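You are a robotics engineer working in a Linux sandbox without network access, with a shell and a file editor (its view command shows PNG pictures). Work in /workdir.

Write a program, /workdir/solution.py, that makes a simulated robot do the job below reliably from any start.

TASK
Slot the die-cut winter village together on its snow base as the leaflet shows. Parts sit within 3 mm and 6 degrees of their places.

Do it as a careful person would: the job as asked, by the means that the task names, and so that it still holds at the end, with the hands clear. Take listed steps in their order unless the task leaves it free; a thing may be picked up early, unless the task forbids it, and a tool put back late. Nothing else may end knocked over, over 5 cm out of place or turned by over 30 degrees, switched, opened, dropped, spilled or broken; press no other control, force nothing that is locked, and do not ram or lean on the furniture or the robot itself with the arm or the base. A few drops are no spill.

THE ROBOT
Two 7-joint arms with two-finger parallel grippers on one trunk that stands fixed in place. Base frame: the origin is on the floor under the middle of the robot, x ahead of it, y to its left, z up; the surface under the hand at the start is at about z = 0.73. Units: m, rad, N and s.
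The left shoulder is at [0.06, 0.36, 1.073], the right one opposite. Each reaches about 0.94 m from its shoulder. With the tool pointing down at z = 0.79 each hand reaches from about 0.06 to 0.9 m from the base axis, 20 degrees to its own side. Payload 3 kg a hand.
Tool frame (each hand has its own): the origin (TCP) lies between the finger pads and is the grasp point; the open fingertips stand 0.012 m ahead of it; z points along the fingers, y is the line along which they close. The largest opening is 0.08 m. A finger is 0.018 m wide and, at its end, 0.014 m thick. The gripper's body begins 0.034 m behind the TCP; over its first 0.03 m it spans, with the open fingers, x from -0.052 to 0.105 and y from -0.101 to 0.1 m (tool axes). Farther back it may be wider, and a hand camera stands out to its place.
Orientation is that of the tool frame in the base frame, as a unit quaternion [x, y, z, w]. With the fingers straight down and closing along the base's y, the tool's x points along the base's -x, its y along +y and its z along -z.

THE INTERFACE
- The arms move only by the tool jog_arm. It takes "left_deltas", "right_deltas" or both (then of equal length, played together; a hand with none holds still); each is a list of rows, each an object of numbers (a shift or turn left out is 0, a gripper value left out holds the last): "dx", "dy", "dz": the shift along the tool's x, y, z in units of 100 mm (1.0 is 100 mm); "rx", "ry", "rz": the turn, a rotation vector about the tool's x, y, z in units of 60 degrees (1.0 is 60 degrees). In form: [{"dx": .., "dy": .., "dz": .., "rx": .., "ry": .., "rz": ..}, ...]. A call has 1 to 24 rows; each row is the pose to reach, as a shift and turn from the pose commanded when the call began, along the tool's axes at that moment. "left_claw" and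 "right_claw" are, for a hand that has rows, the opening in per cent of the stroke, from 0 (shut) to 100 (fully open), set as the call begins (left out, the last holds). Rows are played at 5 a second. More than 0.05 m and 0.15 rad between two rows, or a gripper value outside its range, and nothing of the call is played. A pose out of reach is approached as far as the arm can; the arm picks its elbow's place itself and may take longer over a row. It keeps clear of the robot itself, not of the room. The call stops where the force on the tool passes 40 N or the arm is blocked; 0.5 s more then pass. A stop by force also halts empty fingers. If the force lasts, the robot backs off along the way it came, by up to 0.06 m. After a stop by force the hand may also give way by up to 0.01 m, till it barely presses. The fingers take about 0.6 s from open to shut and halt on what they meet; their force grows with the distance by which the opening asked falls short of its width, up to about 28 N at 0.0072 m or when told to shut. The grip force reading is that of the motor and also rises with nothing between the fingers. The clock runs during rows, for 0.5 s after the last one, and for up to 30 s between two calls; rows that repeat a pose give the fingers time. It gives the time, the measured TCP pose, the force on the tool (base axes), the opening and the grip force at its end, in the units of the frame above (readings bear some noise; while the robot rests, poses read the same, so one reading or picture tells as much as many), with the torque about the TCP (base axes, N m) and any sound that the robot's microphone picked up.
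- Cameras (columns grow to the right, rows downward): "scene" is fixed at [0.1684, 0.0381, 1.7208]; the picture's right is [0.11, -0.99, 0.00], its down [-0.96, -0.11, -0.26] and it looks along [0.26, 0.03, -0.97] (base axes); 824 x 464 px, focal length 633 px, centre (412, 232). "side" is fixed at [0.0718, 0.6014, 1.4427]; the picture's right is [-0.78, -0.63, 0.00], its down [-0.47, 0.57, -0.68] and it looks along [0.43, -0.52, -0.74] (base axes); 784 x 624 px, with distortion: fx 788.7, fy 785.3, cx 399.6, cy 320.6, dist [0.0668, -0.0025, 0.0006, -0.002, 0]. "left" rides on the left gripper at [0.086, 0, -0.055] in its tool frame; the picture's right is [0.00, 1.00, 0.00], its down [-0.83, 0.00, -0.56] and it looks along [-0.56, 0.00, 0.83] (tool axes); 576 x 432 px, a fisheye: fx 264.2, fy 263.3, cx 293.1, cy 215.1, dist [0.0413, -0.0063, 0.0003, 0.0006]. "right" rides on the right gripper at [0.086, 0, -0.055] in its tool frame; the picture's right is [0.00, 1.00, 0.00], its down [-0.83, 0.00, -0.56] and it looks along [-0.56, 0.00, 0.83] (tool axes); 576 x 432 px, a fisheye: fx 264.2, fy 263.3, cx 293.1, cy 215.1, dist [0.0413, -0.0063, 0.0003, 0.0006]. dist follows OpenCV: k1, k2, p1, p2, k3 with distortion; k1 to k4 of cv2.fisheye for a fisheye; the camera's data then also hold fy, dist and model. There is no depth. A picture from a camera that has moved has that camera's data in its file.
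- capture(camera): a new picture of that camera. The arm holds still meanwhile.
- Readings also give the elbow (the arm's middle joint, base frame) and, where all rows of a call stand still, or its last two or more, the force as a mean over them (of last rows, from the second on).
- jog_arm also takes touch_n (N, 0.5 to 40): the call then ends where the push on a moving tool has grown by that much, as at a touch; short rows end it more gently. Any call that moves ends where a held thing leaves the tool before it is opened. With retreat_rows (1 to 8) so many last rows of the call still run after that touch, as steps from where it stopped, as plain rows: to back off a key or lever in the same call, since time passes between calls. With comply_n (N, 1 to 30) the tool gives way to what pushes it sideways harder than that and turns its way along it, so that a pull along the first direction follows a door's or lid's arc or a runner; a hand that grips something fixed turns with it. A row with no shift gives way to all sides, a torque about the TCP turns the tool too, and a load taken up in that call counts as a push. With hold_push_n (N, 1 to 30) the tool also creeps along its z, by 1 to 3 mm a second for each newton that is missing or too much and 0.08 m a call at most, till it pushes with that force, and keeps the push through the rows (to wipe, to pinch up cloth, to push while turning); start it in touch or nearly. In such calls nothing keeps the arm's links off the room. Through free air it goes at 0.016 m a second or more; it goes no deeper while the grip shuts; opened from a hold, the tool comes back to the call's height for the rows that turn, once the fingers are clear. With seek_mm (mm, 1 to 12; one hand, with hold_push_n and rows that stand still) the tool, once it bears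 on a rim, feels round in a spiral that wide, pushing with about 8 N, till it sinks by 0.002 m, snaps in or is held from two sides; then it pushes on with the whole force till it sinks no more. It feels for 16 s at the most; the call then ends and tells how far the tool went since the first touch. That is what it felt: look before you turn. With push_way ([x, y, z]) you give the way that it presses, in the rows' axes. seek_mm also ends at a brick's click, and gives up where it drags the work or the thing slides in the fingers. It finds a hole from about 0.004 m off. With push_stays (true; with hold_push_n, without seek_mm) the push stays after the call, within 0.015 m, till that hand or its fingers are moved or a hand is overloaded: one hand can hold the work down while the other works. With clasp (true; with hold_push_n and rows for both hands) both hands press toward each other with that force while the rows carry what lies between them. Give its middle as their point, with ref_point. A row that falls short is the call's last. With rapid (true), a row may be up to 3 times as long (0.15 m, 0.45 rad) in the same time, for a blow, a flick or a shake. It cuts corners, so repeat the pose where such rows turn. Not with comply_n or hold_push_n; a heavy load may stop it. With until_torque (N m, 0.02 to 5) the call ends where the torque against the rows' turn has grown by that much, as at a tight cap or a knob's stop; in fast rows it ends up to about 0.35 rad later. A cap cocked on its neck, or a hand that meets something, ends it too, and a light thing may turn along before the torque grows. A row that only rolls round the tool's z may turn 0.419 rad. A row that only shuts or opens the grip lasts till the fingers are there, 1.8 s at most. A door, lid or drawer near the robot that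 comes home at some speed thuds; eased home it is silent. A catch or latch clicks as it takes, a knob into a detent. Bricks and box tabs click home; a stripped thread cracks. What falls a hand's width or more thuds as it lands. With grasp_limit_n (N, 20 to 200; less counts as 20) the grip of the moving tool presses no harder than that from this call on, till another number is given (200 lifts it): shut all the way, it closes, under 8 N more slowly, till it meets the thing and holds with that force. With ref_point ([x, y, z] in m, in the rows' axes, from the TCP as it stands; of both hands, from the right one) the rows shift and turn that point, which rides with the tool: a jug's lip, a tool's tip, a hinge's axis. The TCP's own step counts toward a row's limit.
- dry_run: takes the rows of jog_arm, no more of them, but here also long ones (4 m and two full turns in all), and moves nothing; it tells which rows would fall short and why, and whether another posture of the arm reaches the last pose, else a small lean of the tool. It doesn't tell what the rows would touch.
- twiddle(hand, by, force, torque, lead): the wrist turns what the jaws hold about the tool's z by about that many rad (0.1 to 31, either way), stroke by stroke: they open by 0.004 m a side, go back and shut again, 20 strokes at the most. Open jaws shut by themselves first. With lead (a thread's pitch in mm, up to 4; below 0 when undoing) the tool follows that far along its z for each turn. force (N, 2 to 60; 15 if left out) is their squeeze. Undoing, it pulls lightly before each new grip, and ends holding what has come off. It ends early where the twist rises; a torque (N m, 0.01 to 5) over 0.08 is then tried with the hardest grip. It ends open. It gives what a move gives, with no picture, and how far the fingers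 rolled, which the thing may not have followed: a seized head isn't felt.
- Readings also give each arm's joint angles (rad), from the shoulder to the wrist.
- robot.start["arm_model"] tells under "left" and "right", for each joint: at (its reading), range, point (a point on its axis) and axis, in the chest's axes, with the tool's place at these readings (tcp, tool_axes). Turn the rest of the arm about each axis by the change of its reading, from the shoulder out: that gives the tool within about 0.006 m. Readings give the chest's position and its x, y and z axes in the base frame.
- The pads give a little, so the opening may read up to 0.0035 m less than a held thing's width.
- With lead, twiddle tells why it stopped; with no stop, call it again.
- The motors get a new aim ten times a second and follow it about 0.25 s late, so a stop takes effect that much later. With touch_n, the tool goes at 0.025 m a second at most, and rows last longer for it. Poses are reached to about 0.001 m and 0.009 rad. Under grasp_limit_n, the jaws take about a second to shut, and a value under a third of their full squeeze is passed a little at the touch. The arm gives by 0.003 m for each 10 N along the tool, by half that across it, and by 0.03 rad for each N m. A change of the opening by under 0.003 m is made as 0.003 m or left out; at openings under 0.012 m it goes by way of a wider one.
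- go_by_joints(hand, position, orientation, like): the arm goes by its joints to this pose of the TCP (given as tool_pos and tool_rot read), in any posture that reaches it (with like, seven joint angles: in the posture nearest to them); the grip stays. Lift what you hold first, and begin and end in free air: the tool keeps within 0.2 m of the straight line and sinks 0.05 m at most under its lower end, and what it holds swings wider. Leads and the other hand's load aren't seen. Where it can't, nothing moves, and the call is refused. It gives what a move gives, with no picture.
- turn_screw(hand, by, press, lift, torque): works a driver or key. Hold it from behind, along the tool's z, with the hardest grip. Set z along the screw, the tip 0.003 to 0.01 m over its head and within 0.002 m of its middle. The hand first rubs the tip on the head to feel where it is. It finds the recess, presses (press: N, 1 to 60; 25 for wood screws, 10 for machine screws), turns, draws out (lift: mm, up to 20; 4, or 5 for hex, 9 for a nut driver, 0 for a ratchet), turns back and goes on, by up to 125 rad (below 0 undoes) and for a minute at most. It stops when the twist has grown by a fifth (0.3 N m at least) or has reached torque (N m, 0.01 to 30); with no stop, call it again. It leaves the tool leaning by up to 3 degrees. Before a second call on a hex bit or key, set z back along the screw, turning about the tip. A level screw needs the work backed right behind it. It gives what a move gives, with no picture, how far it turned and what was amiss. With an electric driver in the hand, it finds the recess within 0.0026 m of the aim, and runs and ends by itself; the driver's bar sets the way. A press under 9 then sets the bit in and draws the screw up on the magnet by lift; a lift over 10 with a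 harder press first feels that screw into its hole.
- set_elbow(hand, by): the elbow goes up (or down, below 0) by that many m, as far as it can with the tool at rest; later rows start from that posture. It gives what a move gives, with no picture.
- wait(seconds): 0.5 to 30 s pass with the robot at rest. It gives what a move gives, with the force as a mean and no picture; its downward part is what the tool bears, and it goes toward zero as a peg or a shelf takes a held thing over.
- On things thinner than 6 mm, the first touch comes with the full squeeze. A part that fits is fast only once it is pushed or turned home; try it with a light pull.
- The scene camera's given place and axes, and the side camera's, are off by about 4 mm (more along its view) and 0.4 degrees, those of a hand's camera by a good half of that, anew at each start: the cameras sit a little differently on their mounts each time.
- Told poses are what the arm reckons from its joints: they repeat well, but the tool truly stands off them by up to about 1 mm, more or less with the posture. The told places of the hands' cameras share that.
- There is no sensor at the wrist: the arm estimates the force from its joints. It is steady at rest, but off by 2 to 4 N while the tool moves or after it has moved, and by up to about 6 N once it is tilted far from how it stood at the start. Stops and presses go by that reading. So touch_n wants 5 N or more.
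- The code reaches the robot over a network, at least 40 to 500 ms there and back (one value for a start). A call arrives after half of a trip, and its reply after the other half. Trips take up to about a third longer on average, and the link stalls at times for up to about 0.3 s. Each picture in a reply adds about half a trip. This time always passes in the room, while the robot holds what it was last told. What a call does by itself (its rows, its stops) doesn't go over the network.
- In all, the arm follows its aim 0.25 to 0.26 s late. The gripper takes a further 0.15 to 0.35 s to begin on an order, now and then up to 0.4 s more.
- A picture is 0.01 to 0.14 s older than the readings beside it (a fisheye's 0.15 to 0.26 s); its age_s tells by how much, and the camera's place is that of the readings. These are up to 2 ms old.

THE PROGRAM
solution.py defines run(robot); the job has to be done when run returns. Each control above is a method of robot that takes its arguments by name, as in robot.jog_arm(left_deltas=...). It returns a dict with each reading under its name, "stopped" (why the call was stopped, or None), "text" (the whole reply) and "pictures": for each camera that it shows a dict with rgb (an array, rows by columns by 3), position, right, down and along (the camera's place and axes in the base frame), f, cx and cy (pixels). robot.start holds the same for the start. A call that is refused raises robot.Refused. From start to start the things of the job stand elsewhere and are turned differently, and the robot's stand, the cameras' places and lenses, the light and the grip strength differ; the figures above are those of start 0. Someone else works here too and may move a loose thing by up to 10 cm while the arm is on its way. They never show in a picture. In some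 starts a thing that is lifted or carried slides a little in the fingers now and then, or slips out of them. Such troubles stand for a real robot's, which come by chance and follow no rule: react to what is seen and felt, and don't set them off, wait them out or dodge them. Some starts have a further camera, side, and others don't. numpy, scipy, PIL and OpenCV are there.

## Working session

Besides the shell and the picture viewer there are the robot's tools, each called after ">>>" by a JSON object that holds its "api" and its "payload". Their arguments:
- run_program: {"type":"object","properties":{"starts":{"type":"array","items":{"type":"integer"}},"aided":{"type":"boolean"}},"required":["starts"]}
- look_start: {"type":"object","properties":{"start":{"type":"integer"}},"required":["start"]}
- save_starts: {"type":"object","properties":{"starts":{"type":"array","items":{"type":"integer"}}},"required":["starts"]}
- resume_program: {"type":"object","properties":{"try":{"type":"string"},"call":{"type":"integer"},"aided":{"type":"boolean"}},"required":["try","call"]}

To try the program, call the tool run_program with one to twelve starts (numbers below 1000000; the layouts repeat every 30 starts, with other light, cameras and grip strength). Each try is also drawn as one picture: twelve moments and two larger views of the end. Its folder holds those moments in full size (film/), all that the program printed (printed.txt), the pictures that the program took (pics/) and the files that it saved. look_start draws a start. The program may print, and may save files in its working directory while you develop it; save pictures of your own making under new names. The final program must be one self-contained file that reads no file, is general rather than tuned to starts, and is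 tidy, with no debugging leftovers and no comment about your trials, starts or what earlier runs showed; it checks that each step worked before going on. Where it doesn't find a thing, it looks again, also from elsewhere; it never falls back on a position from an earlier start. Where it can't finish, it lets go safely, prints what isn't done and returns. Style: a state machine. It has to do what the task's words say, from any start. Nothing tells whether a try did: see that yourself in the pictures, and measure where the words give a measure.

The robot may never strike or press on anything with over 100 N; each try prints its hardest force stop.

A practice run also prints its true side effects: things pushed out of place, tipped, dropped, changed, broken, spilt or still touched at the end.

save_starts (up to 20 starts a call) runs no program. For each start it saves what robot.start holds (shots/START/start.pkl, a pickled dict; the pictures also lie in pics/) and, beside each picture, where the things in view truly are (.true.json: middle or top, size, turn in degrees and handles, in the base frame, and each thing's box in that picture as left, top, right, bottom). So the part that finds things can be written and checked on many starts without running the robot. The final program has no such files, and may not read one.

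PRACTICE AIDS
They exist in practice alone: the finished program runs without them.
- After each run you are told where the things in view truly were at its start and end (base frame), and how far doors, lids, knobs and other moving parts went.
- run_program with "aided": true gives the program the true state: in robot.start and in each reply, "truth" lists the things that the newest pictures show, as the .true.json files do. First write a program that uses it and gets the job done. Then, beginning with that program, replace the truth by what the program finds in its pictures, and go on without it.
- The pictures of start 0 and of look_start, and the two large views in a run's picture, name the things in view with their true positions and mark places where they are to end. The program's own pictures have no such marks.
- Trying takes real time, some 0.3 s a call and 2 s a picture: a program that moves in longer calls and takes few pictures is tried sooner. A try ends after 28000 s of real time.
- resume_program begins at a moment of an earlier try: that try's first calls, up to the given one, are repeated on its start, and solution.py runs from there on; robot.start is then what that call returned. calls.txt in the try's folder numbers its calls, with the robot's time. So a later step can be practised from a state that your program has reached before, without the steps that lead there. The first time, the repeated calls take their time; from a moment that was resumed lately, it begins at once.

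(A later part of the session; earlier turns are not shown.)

>>> {"api": "run_program", "payload": {"starts": [1,2,4,5,7,10,16,18,27,29], "aided": true}}

```text
start 1: the program ran to its end; ended at 598 s after 356 calls; force stops 0; side effects: none; picture: runs/007_start1/film.png
truly, at the start (base frame, m): night sky backdrop middle [0.56, 0.267, 0.798], turned -90.0 degrees; red cottage side middle [0.35, 0.31, 0.768], turned -90.0 degrees; red cottage gable middle [0.42, 0.224, 0.78], turned -90.0 degrees; red cottage side middle [0.35, -0.322, 0.768], turned -90.0 degrees; red cottage gable middle [0.56, -0.3, 0.78], turned -90.0 degrees; blue cottage side middle [0.35, 0.224, 0.768], turned -90.0 degrees; blue cottage gable middle [0.49, 0.31, 0.78], turned -90.0 degrees; blue cottage side middle [0.35, -0.192, 0.768], turned -90.0 degrees; blue cottage gable middle [0.42, -0.214, 0.78], turned -90.0 degrees; green forked fir half middle [0.42, 0.31, 0.78], turned -90.0 degrees; teal starred fir half middle [0.49, 0.224, 0.786], turned -90.0 degrees; green forked fir half middle [0.49, -0.214, 0.78], turned -90.0 degrees; teal starred fir half middle [0.56, -0.214, 0.786], turned -90.0 degrees; green forked fir half middle [0.42, -0.3, 0.78], turned -90.0 degrees; teal starred fir half middle [0.49, -0.3, 0.786], turned -90.0 degrees; board snowman middle [0.35, -0.257, 0.776], turned -90.0 degrees
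truly, at the end (base frame, m): night sky backdrop middle [0.56, 0.268, 0.798], turned -90.0 degrees; red cottage side middle [0.35, 0.31, 0.768], turned -90.0 degrees; red cottage gable middle [0.42, 0.224, 0.78], turned -90.0 degrees; red cottage side middle [0.35, -0.322, 0.768], turned -90.0 degrees; red cottage gable middle [0.562, -0.299, 0.78], turned -90.0 degrees; blue cottage side middle [0.35, 0.224, 0.768], turned -90.0 degrees; blue cottage gable middle [0.49, 0.311, 0.78], turned -90.0 degrees; blue cottage side middle [0.35, -0.192, 0.768], turned -90.0 degrees; blue cottage gable middle [0.42, -0.214, 0.78], turned -90.0 degrees; green forked fir half middle [0.42, 0.31, 0.78], turned -90.0 degrees; teal starred fir half middle [0.49, 0.223, 0.786], turned -90.0 degrees; green forked fir half middle [0.49, -0.214, 0.78], turned -90.0 degrees; teal starred fir half middle [0.56, -0.214, 0.786], turned -90.0 degrees; green forked fir half middle [0.42, -0.3, 0.78], turned -90.0 degrees; teal starred fir half middle [0.524, -0.3, 0.771], turned -90.0 degrees; board snowman middle [0.35, -0.257, 0.776], turned -90.0 degrees

start 2: the program ran to its end; ended at 532 s after 356 calls; force stops 0; side effects: none; picture: runs/007_start2/film.png
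truly, at the start (base frame, m): night sky backdrop middle [0.66, 0.267, 0.798], turned -90.0 degrees; red cottage side middle [0.45, 0.31, 0.768], turned -90.0 degrees; red cottage gable middle [0.52, 0.224, 0.78], turned -90.0 degrees; red cottage side middle [0.45, -0.322, 0.768], turned -90.0 degrees; red cottage gable middle [0.66, -0.3, 0.78], turned -90.0 degrees; blue cottage side middle [0.45, 0.224, 0.768], turned -90.0 degrees; blue cottage gable middle [0.59, 0.31, 0.78], turned -90.0 degrees; blue cottage side middle [0.45, -0.192, 0.768], turned -90.0 degrees; blue cottage gable middle [0.52, -0.214, 0.78], turned -90.0 degrees; green forked fir half middle [0.52, 0.31, 0.78], turned -90.0 degrees; teal starred fir half middle [0.59, 0.224, 0.786], turned -90.0 degrees; green forked fir half middle [0.59, -0.214, 0.78], turned -90.0 degrees; teal starred fir half middle [0.66, -0.214, 0.786], turned -90.0 degrees; green forked fir half middle [0.52, -0.3, 0.78], turned -90.0 degrees; teal starred fir half middle [0.59, -0.3, 0.786], turned -90.0 degrees; board snowman middle [0.45, -0.257, 0.776], turned -90.0 degrees
truly, at the end (base frame, m): night sky backdrop middle [0.66, 0.266, 0.798], turned -90.0 degrees; red cottage side middle [0.45, 0.311, 0.768], turned -90.0 degrees; red cottage gable middle [0.52, 0.224, 0.78], turned -90.0 degrees; red cottage side middle [0.45, -0.322, 0.768], turned -90.0 degrees; red cottage gable middle [0.66, -0.301, 0.78], turned -90.0 degrees; blue cottage side middle [0.45, 0.223, 0.768], turned -90.0 degrees; blue cottage gable middle [0.59, 0.31, 0.78], turned -90.0 degrees; blue cottage side middle [0.45, -0.192, 0.768], turned -90.0 degrees; blue cottage gable middle [0.52, -0.214, 0.78], turned -90.0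 degrees; green forked fir half middle [0.52, 0.31, 0.78], turned -90.0 degrees; teal starred fir half middle [0.59, 0.224, 0.786], turned -90.0 degrees; green forked fir half middle [0.59, -0.214, 0.78], turned -90.0 degrees; teal starred fir half middle [0.66, -0.214, 0.786], turned -90.0 degrees; green forked fir half middle [0.52, -0.3, 0.78], turned -90.0 degrees; teal starred fir half middle [0.59, -0.3, 0.786], turned -90.0 degrees; board snowman middle [0.45, -0.258, 0.776], turned -90.0 degrees

start 4: the program ran to its end; ended at 575 s after 356 calls; force stops 0; side effects: none; picture: runs/007_start4/film.png
truly, at the start (base frame, m): night sky backdrop middle [0.56, 0.267, 0.798], turned -90.0 degrees; red cottage side middle [0.35, 0.31, 0.768], turned -90.0 degrees; red cottage gable middle [0.42, 0.224, 0.78], turned -90.0 degrees; red cottage side middle [0.35, -0.322, 0.768], turned -90.0 degrees; red cottage gable middle [0.56, -0.3, 0.78], turned -90.0 degrees; blue cottage side middle [0.35, 0.224, 0.768], turned -90.0 degrees; blue cottage gable middle [0.49, 0.31, 0.78], turned -90.0 degrees; blue cottage side middle [0.35, -0.192, 0.768], turned -90.0 degrees; blue cottage gable middle [0.42, -0.214, 0.78], turned -90.0 degrees; green forked fir half middle [0.42, 0.31, 0.78], turned -90.0 degrees; teal starred fir half middle [0.49, 0.224, 0.786], turned -90.0 degrees; green forked fir half middle [0.49, -0.214, 0.78], turned -90.0 degrees; teal starred fir half middle [0.56, -0.214, 0.786], turned -90.0 degrees; green forked fir half middle [0.42, -0.3, 0.78], turned -90.0 degrees; teal starred fir half middle [0.49, -0.3, 0.786], turned -90.0 degrees; board snowman middle [0.35, -0.257, 0.776], turned -90.0 degrees
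truly, at the end (base frame, m): night sky backdrop middle [0.56, 0.266, 0.798], turned -90.0 degrees; red cottage side middle [0.35, 0.31, 0.768], turned -90.0 degrees; red cottage gable middle [0.42, 0.224, 0.78], turned -90.0 degrees; red cottage side middle [0.35, -0.322, 0.768], turned -90.0 degrees; red cottage gable middle [0.56, -0.3, 0.78], turned -90.0 degrees; blue cottage side middle [0.35, 0.224, 0.768], turned -90.0 degrees; blue cottage gable middle [0.49, 0.31, 0.78], turned -90.0 degrees; blue cottage side middle [0.35, -0.191, 0.768], turned -90.0 degrees; blue cottage gable middle [0.42, -0.214, 0.78], turned -90.0 degrees; green forked fir half middle [0.42, 0.311, 0.78], turned -90.0 degrees; teal starred fir half middle [0.49, 0.225, 0.786], turned -90.0 degrees; green forked fir half middle [0.49, -0.214, 0.78], turned -90.0 degrees; teal starred fir half middle [0.56, -0.214, 0.786], turned -90.0 degrees; green forked fir half middle [0.42, -0.3, 0.78], turned -90.0 degrees; teal starred fir half middle [0.49, -0.301, 0.786], turned -90.0 degrees; board snowman middle [0.35, -0.257, 0.776], turned -90.0 degrees

start 5: the program ran to its end; ended at 589 s after 356 calls; force stops 0; side effects: none; picture: runs/007_start5/film.png
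truly, at the start (base frame, m): night sky backdrop middle [0.56, 0.367, 0.798], turned -90.0 degrees; red cottage side middle [0.35, 0.41, 0.768], turned -90.0 degrees; red cottage gable middle [0.42, 0.324, 0.78], turned -90.0 degrees; red cottage side middle [0.35, -0.222, 0.768], turned -90.0 degrees; red cottage gable middle [0.56, -0.2, 0.78], turned -90.0 degrees; blue cottage side middle [0.35, 0.324, 0.768], turned -90.0 degrees; blue cottage gable middle [0.49, 0.41, 0.78], turned -90.0 degrees; blue cottage side middle [0.35, -0.092, 0.768], turned -90.0 degrees; blue cottage gable middle [0.42, -0.114, 0.78], turned -90.0 degrees; green forked fir half middle [0.42, 0.41, 0.78], turned -90.0 degrees; teal starred fir half middle [0.49, 0.324, 0.786], turned -90.0 degrees; green forked fir half middle [0.49, -0.114, 0.78], turned -90.0 degrees; teal starred fir half middle [0.56, -0.114, 0.786], turned -90.0 degrees; green forked fir half middle [0.42, -0.2, 0.78], turned -90.0 degrees; teal starred fir half middle [0.49, -0.2, 0.786], turned -90.0 degrees; board snowman middle [0.35, -0.157, 0.776], turned -90.0 degrees
truly, at the end (base frame, m): night sky backdrop middle [0.564, 0.367, 0.798], turned -88.0 degrees; red cottage side middle [0.352, 0.404, 0.768], turned -88.0 degrees; red cottage gable middle [0.425, 0.321, 0.78], turned -88.0 degrees; red cottage side middle [0.371, -0.227, 0.768], turned -88.0 degrees; red cottage gable middle [0.589, -0.198, 0.784], turned -87.0 degrees; blue cottage side middle [0.355, 0.318, 0.768], turned -88.0 degrees; blue cottage gable middle [0.492, 0.408, 0.78], turned -88.0 degrees; blue cottage side middle [0.368, -0.097, 0.768], turned -88.0 degrees; blue cottage gable middle [0.438, -0.119, 0.78], turned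 -88.0 degrees; green forked fir half middle [0.422, 0.406, 0.78], turned -88.0 degrees; teal starred fir half middle [0.495, 0.323, 0.786], turned -88.0 degrees; green forked fir half middle [0.508, -0.115, 0.78], turned -88.0 degrees; teal starred fir half middle [0.578, -0.114, 0.786], turned -88.0 degrees; green forked fir half middle [0.411, -0.203, 0.759], turned -91.0 degrees; teal starred fir half middle [0.477, -0.199, 0.757], turned -88.0 degrees; board snowman middle [0.348, -0.157, 0.759], turned 72.0 degrees

start 7: the program ran to its end; ended at 558 s after 356 calls; force stops 0; side effects: none; picture: runs/007_start7/film.png
truly, at the start (base frame, m): night sky backdrop middle [0.71, 0.167, 0.798], turned -90.0 degrees; red cottage side middle [0.5, 0.21, 0.768], turned -90.0 degrees; red cottage gable middle [0.57, 0.124, 0.78], turned -90.0 degrees; red cottage side middle [0.5, -0.422, 0.768], turned -90.0 degrees; red cottage gable middle [0.71, -0.4, 0.78], turned -90.0 degrees; blue cottage side middle [0.5, 0.124, 0.768], turned -90.0 degrees; blue cottage gable middle [0.64, 0.21, 0.78], turned -90.0 degrees; blue cottage side middle [0.5, -0.292, 0.768], turned -90.0 degrees; blue cottage gable middle [0.57, -0.314, 0.78], turned -90.0 degrees; green forked fir half middle [0.57, 0.21, 0.78], turned -90.0 degrees; teal starred fir half middle [0.64, 0.124, 0.786], turned -90.0 degrees; green forked fir half middle [0.64, -0.314, 0.78], turned -90.0 degrees; teal starred fir half middle [0.71, -0.314, 0.786], turned -90.0 degrees; green forked fir half middle [0.57, -0.4, 0.78], turned -90.0 degrees; teal starred fir half middle [0.64, -0.4, 0.786], turned -90.0 degrees; board snowman middle [0.5, -0.357, 0.776], turned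 -90.0 degrees
truly, at the end (base frame, m): night sky backdrop middle [0.71, 0.167, 0.798], turned -90.0 degrees; red cottage side middle [0.5, 0.21, 0.768], turned -90.0 degrees; red cottage gable middle [0.57, 0.124, 0.78], turned -90.0 degrees; red cottage side middle [0.5, -0.422, 0.768], turned -90.0 degrees; red cottage gable middle [0.712, -0.399, 0.78], turned -90.0 degrees; blue cottage side middle [0.5, 0.124, 0.768], turned -90.0 degrees; blue cottage gable middle [0.64, 0.21, 0.78], turned -90.0 degrees; blue cottage side middle [0.5, -0.291, 0.768], turned -90.0 degrees; blue cottage gable middle [0.57, -0.314, 0.78], turned -90.0 degrees; green forked fir half middle [0.57, 0.211, 0.78], turned -90.0 degrees; teal starred fir half middle [0.64, 0.124, 0.786], turned -90.0 degrees; green forked fir half middle [0.64, -0.314, 0.78], turned -90.0 degrees; teal starred fir half middle [0.753, -0.314, 0.748], turned -90.0 degrees; green forked fir half middle [0.57, -0.399, 0.78], turned -90.0 degrees; teal starred fir half middle [0.674, -0.399, 0.771], turned -90.0 degrees; board snowman middle [0.5, -0.356, 0.776], turned -90.0 degrees

start 10: the program ran to its end; ended at 616 s after 356 calls; force stops 0; side effects: none; picture: runs/007_start10/film.png
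truly, at the start (base frame, m): night sky backdrop middle [0.66, 0.217, 0.798], turned -90.0 degrees; red cottage side middle [0.45, 0.26, 0.768], turned -90.0 degrees; red cottage gable middle [0.52, 0.174, 0.78], turned -90.0 degrees; red cottage side middle [0.45, -0.372, 0.768], turned -90.0 degrees; red cottage gable middle [0.66, -0.35, 0.78], turned -90.0 degrees; blue cottage side middle [0.45, 0.174, 0.768], turned -90.0 degrees; blue cottage gable middle [0.59, 0.26, 0.78], turned -90.0 degrees; blue cottage side middle [0.45, -0.242, 0.768], turned -90.0 degrees; blue cottage gable middle [0.52, -0.264, 0.78], turned -90.0 degrees; green forked fir half middle [0.52, 0.26, 0.78], turned -90.0 degrees; teal starred fir half middle [0.59, 0.174, 0.786], turned -90.0 degrees; green forked fir half middle [0.59, -0.264, 0.78], turned -90.0 degrees; teal starred fir half middle [0.66, -0.264, 0.786], turned -90.0 degrees; green forked fir half middle [0.52, -0.35, 0.78], turned -90.0 degrees; teal starred fir half middle [0.59, -0.35, 0.786], turned -90.0 degrees; board snowman middle [0.45, -0.307, 0.776], turned -90.0 degrees
truly, at the end (base frame, m): night sky backdrop middle [0.66, 0.217, 0.798], turned -90.0 degrees; red cottage side middle [0.45, 0.26, 0.768], turned -90.0 degrees; red cottage gable middle [0.52, 0.174, 0.78], turned -90.0 degrees; red cottage side middle [0.45, -0.372, 0.768], turned -90.0 degrees; red cottage gable middle [0.66, -0.35, 0.78], turned -90.0 degrees; blue cottage side middle [0.45, 0.174, 0.768], turned -90.0 degrees; blue cottage gable middle [0.59, 0.261, 0.78], turned -90.0 degrees; blue cottage side middle [0.45, -0.242, 0.768], turned -90.0 degrees; blue cottage gable middle [0.52, -0.265, 0.78], turned -90.0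 degrees; green forked fir half middle [0.52, 0.26, 0.78], turned -90.0 degrees; teal starred fir half middle [0.59, 0.175, 0.786], turned -90.0 degrees; green forked fir half middle [0.59, -0.264, 0.78], turned -90.0 degrees; teal starred fir half middle [0.66, -0.264, 0.786], turned -90.0 degrees; green forked fir half middle [0.52, -0.35, 0.78], turned -90.0 degrees; teal starred fir half middle [0.59, -0.35, 0.786], turned -90.0 degrees; board snowman middle [0.45, -0.307, 0.776], turned -90.0 degrees

start 16: the program ran to its end; ended at 599 s after 356 calls; force stops 0; side effects: none; picture: runs/007_start16/film.png
truly, at the start (base frame, m): night sky backdrop middle [0.61, 0.167, 0.798], turned -90.0 degrees; red cottage side middle [0.4, 0.21, 0.768], turned -90.0 degrees; red cottage gable middle [0.47, 0.124, 0.78], turned -90.0 degrees; red cottage side middle [0.4, -0.422, 0.768], turned -90.0 degrees; red cottage gable middle [0.61, -0.4, 0.78], turned -90.0 degrees; blue cottage side middle [0.4, 0.124, 0.768], turned -90.0 degrees; blue cottage gable middle [0.54, 0.21, 0.78], turned -90.0 degrees; blue cottage side middle [0.4, -0.292, 0.768], turned -90.0 degrees; blue cottage gable middle [0.47, -0.314, 0.78], turned -90.0 degrees; green forked fir half middle [0.47, 0.21, 0.78], turned -90.0 degrees; teal starred fir half middle [0.54, 0.124, 0.786], turned -90.0 degrees; green forked fir half middle [0.54, -0.314, 0.78], turned -90.0 degrees; teal starred fir half middle [0.61, -0.314, 0.786], turned -90.0 degrees; green forked fir half middle [0.47, -0.4, 0.78], turned -90.0 degrees; teal starred fir half middle [0.54, -0.4, 0.786], turned -90.0 degrees; board snowman middle [0.4, -0.357, 0.776], turned -90.0 degrees
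truly, at the end (base frame, m): night sky backdrop middle [0.61, 0.167, 0.798], turned -90.0 degrees; red cottage side middle [0.4, 0.21, 0.768], turned -90.0 degrees; red cottage gable middle [0.507, 0.125, 0.76], turned -90.0 degrees; red cottage side middle [0.4, -0.422, 0.768], turned -90.0 degrees; red cottage gable middle [0.61, -0.4, 0.78], turned -90.0 degrees; blue cottage side middle [0.4, 0.124, 0.768], turned -90.0 degrees; blue cottage gable middle [0.54, 0.21, 0.78], turned -90.0 degrees; blue cottage side middle [0.4, -0.292, 0.768], turned -90.0 degrees; blue cottage gable middle [0.47, -0.314, 0.78], turned -90.0 degrees; green forked fir half middle [0.47, 0.21, 0.78], turned -90.0 degrees; teal starred fir half middle [0.502, 0.125, 0.757], turned -90.0 degrees; green forked fir half middle [0.54, -0.314, 0.78], turned -90.0 degrees; teal starred fir half middle [0.61, -0.315, 0.786], turned -90.0 degrees; green forked fir half middle [0.47, -0.4, 0.78], turned -90.0 degrees; teal starred fir half middle [0.54, -0.4, 0.786], turned -90.0 degrees; board snowman middle [0.4, -0.357, 0.776], turned -90.0 degrees

start 18: the program ran to its end; ended at 602 s after 356 calls; force stops 0; side effects: none; picture: runs/007_start18/film.png
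truly, at the start (base frame, m): night sky backdrop middle [0.56, 0.217, 0.798], turned -90.0 degrees; red cottage side middle [0.35, 0.26, 0.768], turned -90.0 degrees; red cottage gable middle [0.42, 0.174, 0.78], turned -90.0 degrees; red cottage side middle [0.35, -0.372, 0.768], turned -90.0 degrees; red cottage gable middle [0.56, -0.35, 0.78], turned -90.0 degrees; blue cottage side middle [0.35, 0.174, 0.768], turned -90.0 degrees; blue cottage gable middle [0.49, 0.26, 0.78], turned -90.0 degrees; blue cottage side middle [0.35, -0.242, 0.768], turned -90.0 degrees; blue cottage gable middle [0.42, -0.264, 0.78], turned -90.0 degrees; green forked fir half middle [0.42, 0.26, 0.78], turned -90.0 degrees; teal starred fir half middle [0.49, 0.174, 0.786], turned -90.0 degrees; green forked fir half middle [0.49, -0.264, 0.78], turned -90.0 degrees; teal starred fir half middle [0.56, -0.264, 0.786], turned -90.0 degrees; green forked fir half middle [0.42, -0.35, 0.78], turned -90.0 degrees; teal starred fir half middle [0.49, -0.35, 0.786], turned -90.0 degrees; board snowman middle [0.35, -0.307, 0.776], turned -90.0 degrees
truly, at the end (base frame, m): night sky backdrop middle [0.56, 0.216, 0.798], turned -90.0 degrees; red cottage side middle [0.35, 0.26, 0.768], turned -90.0 degrees; red cottage gable middle [0.42, 0.174, 0.78], turned -90.0 degrees; red cottage side middle [0.35, -0.372, 0.768], turned -90.0 degrees; red cottage gable middle [0.56, -0.35, 0.78], turned -90.0 degrees; blue cottage side middle [0.35, 0.174, 0.768], turned -90.0 degrees; blue cottage gable middle [0.49, 0.261, 0.78], turned -90.0 degrees; blue cottage side middle [0.35, -0.242, 0.768], turned -90.0 degrees; blue cottage gable middle [0.42, -0.264, 0.78], turned -90.0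 degrees; green forked fir half middle [0.42, 0.261, 0.78], turned -90.0 degrees; teal starred fir half middle [0.49, 0.174, 0.786], turned -90.0 degrees; green forked fir half middle [0.49, -0.264, 0.78], turned -90.0 degrees; teal starred fir half middle [0.56, -0.264, 0.786], turned -90.0 degrees; green forked fir half middle [0.384, -0.349, 0.759], turned -90.0 degrees; teal starred fir half middle [0.453, -0.35, 0.757], turned -90.0 degrees; board snowman middle [0.35, -0.307, 0.776], turned -90.0 degrees

start 27: the program ran to its end; ended at 534 s after 356 calls; force stops 1, the hardest at 40 N; side effects: none; picture: runs/007_start27/film.png
truly, at the start (base frame, m): night sky backdrop middle [0.66, 0.367, 0.798], turned -90.0 degrees; red cottage side middle [0.45, 0.41, 0.768], turned -90.0 degrees; red cottage gable middle [0.52, 0.324, 0.78], turned -90.0 degrees; red cottage side middle [0.45, -0.222, 0.768], turned -90.0 degrees; red cottage gable middle [0.66, -0.2, 0.78], turned -90.0 degrees; blue cottage side middle [0.45, 0.324, 0.768], turned -90.0 degrees; blue cottage gable middle [0.59, 0.41, 0.78], turned -90.0 degrees; blue cottage side middle [0.45, -0.092, 0.768], turned -90.0 degrees; blue cottage gable middle [0.52, -0.114, 0.78], turned -90.0 degrees; green forked fir half middle [0.52, 0.41, 0.78], turned -90.0 degrees; teal starred fir half middle [0.59, 0.324, 0.786], turned -90.0 degrees; green forked fir half middle [0.59, -0.114, 0.78], turned -90.0 degrees; teal starred fir half middle [0.66, -0.114, 0.786], turned -90.0 degrees; green forked fir half middle [0.52, -0.2, 0.78], turned -90.0 degrees; teal starred fir half middle [0.59, -0.2, 0.786], turned -90.0 degrees; board snowman middle [0.45, -0.157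, 0.776], turned -90.0 degrees
truly, at the end (base frame, m): night sky backdrop middle [0.66, 0.367, 0.798], turned -90.0 degrees; red cottage side middle [0.45, 0.41, 0.768], turned -90.0 degrees; red cottage gable middle [0.52, 0.324, 0.78], turned -90.0 degrees; red cottage side middle [0.45, -0.222, 0.768], turned -90.0 degrees; red cottage gable middle [0.66, -0.2, 0.78], turned -90.0 degrees; blue cottage side middle [0.45, 0.324, 0.768], turned -90.0 degrees; blue cottage gable middle [0.59, 0.411, 0.78], turned -90.0 degrees; blue cottage side middle [0.45, -0.092, 0.768], turned -90.0 degrees; blue cottage gable middle [0.52, -0.113, 0.78], turned -90.0 degrees; green forked fir half middle [0.52, 0.41, 0.78], turned -90.0 degrees; teal starred fir half middle [0.59, 0.324, 0.786], turned -90.0 degrees; green forked fir half middle [0.59, -0.113, 0.78], turned -90.0 degrees; teal starred fir half middle [0.702, -0.114, 0.748], turned -90.0 degrees; green forked fir half middle [0.52, -0.2, 0.78], turned -90.0 degrees; teal starred fir half middle [0.59, -0.2, 0.786], turned -90.0 degrees; board snowman middle [0.45, -0.157, 0.776], turned -90.0 degrees

start 29: the program ran to its end; ended at 557 s after 351 calls; force stops 1, the hardest at 64 N; side effects: none; picture: runs/007_start29/film.png
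truly, at the start (base frame, m): night sky backdrop middle [0.71, 0.317, 0.798], turned -90.0 degrees; red cottage side middle [0.5, 0.36, 0.768], turned -90.0 degrees; red cottage gable middle [0.57, 0.274, 0.78], turned -90.0 degrees; red cottage side middle [0.5, -0.272, 0.768], turned -90.0 degrees; red cottage gable middle [0.71, -0.25, 0.78], turned -90.0 degrees; blue cottage side middle [0.5, 0.274, 0.768], turned -90.0 degrees; blue cottage gable middle [0.64, 0.36, 0.78], turned -90.0 degrees; blue cottage side middle [0.5, -0.142, 0.768], turned -90.0 degrees; blue cottage gable middle [0.57, -0.164, 0.78], turned -90.0 degrees; green forked fir half middle [0.57, 0.36, 0.78], turned -90.0 degrees; teal starred fir half middle [0.64, 0.274, 0.786], turned -90.0 degrees; green forked fir half middle [0.64, -0.164, 0.78], turned -90.0 degrees; teal starred fir half middle [0.71, -0.164, 0.786], turned -90.0 degrees; green forked fir half middle [0.57, -0.25, 0.78], turned -90.0 degrees; teal starred fir half middle [0.64, -0.25, 0.786], turned -90.0 degrees; board snowman middle [0.5, -0.207, 0.776], turned -90.0 degrees
truly, at the end (base frame, m): night sky backdrop middle [0.71, 0.317, 0.798], turned -90.0 degrees; red cottage side middle [0.5, 0.36, 0.768], turned -90.0 degrees; red cottage gable middle [0.57, 0.274, 0.78], turned -90.0 degrees; red cottage side middle [0.5, -0.272, 0.768], turned -90.0 degrees; red cottage gable middle [0.712, -0.25, 0.78], turned -90.0 degrees; blue cottage side middle [0.5, 0.274, 0.768], turned -90.0 degrees; blue cottage gable middle [0.64, 0.361, 0.78], turned -90.0 degrees; blue cottage side middle [0.5, -0.142, 0.768], turned -90.0 degrees; blue cottage gable middle [0.57, -0.164, 0.78], turned -90.0 degrees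; green forked fir half middle [0.57, 0.36, 0.78], turned -90.0 degrees; teal starred fir half middle [0.663, 0.1, 0.759], turned -90.0 degrees; green forked fir half middle [0.64, -0.164, 0.78], turned -90.0 degrees; teal starred fir half middle [0.744, -0.164, 0.75], turned -91.0 degrees; green forked fir half middle [0.57, -0.25, 0.78], turned -90.0 degrees; teal starred fir half middle [0.674, -0.25, 0.771], turned -90.0 degrees; board snowman middle [0.5, -0.207, 0.776], turned -90.0 degrees
```

```bash
cd /workdir; df -h . | tail -1; du -sh runs/*
```

```text
/dev/vda        252G  2.7G   79G   4% /
13M	runs/003_start0
85M	runs/004_start0
84M	runs/004_start3
53M	runs/005_start0
39M	runs/006_start0
76M	runs/007_start1
78M	runs/007_start10
75M	runs/007_start16
77M	runs/007_start18
80M	runs/007_start2
73M	runs/007_start27
75M	runs/007_start29
74M	runs/007_start4
75M	runs/007_start5
76M	runs/007_start7
```

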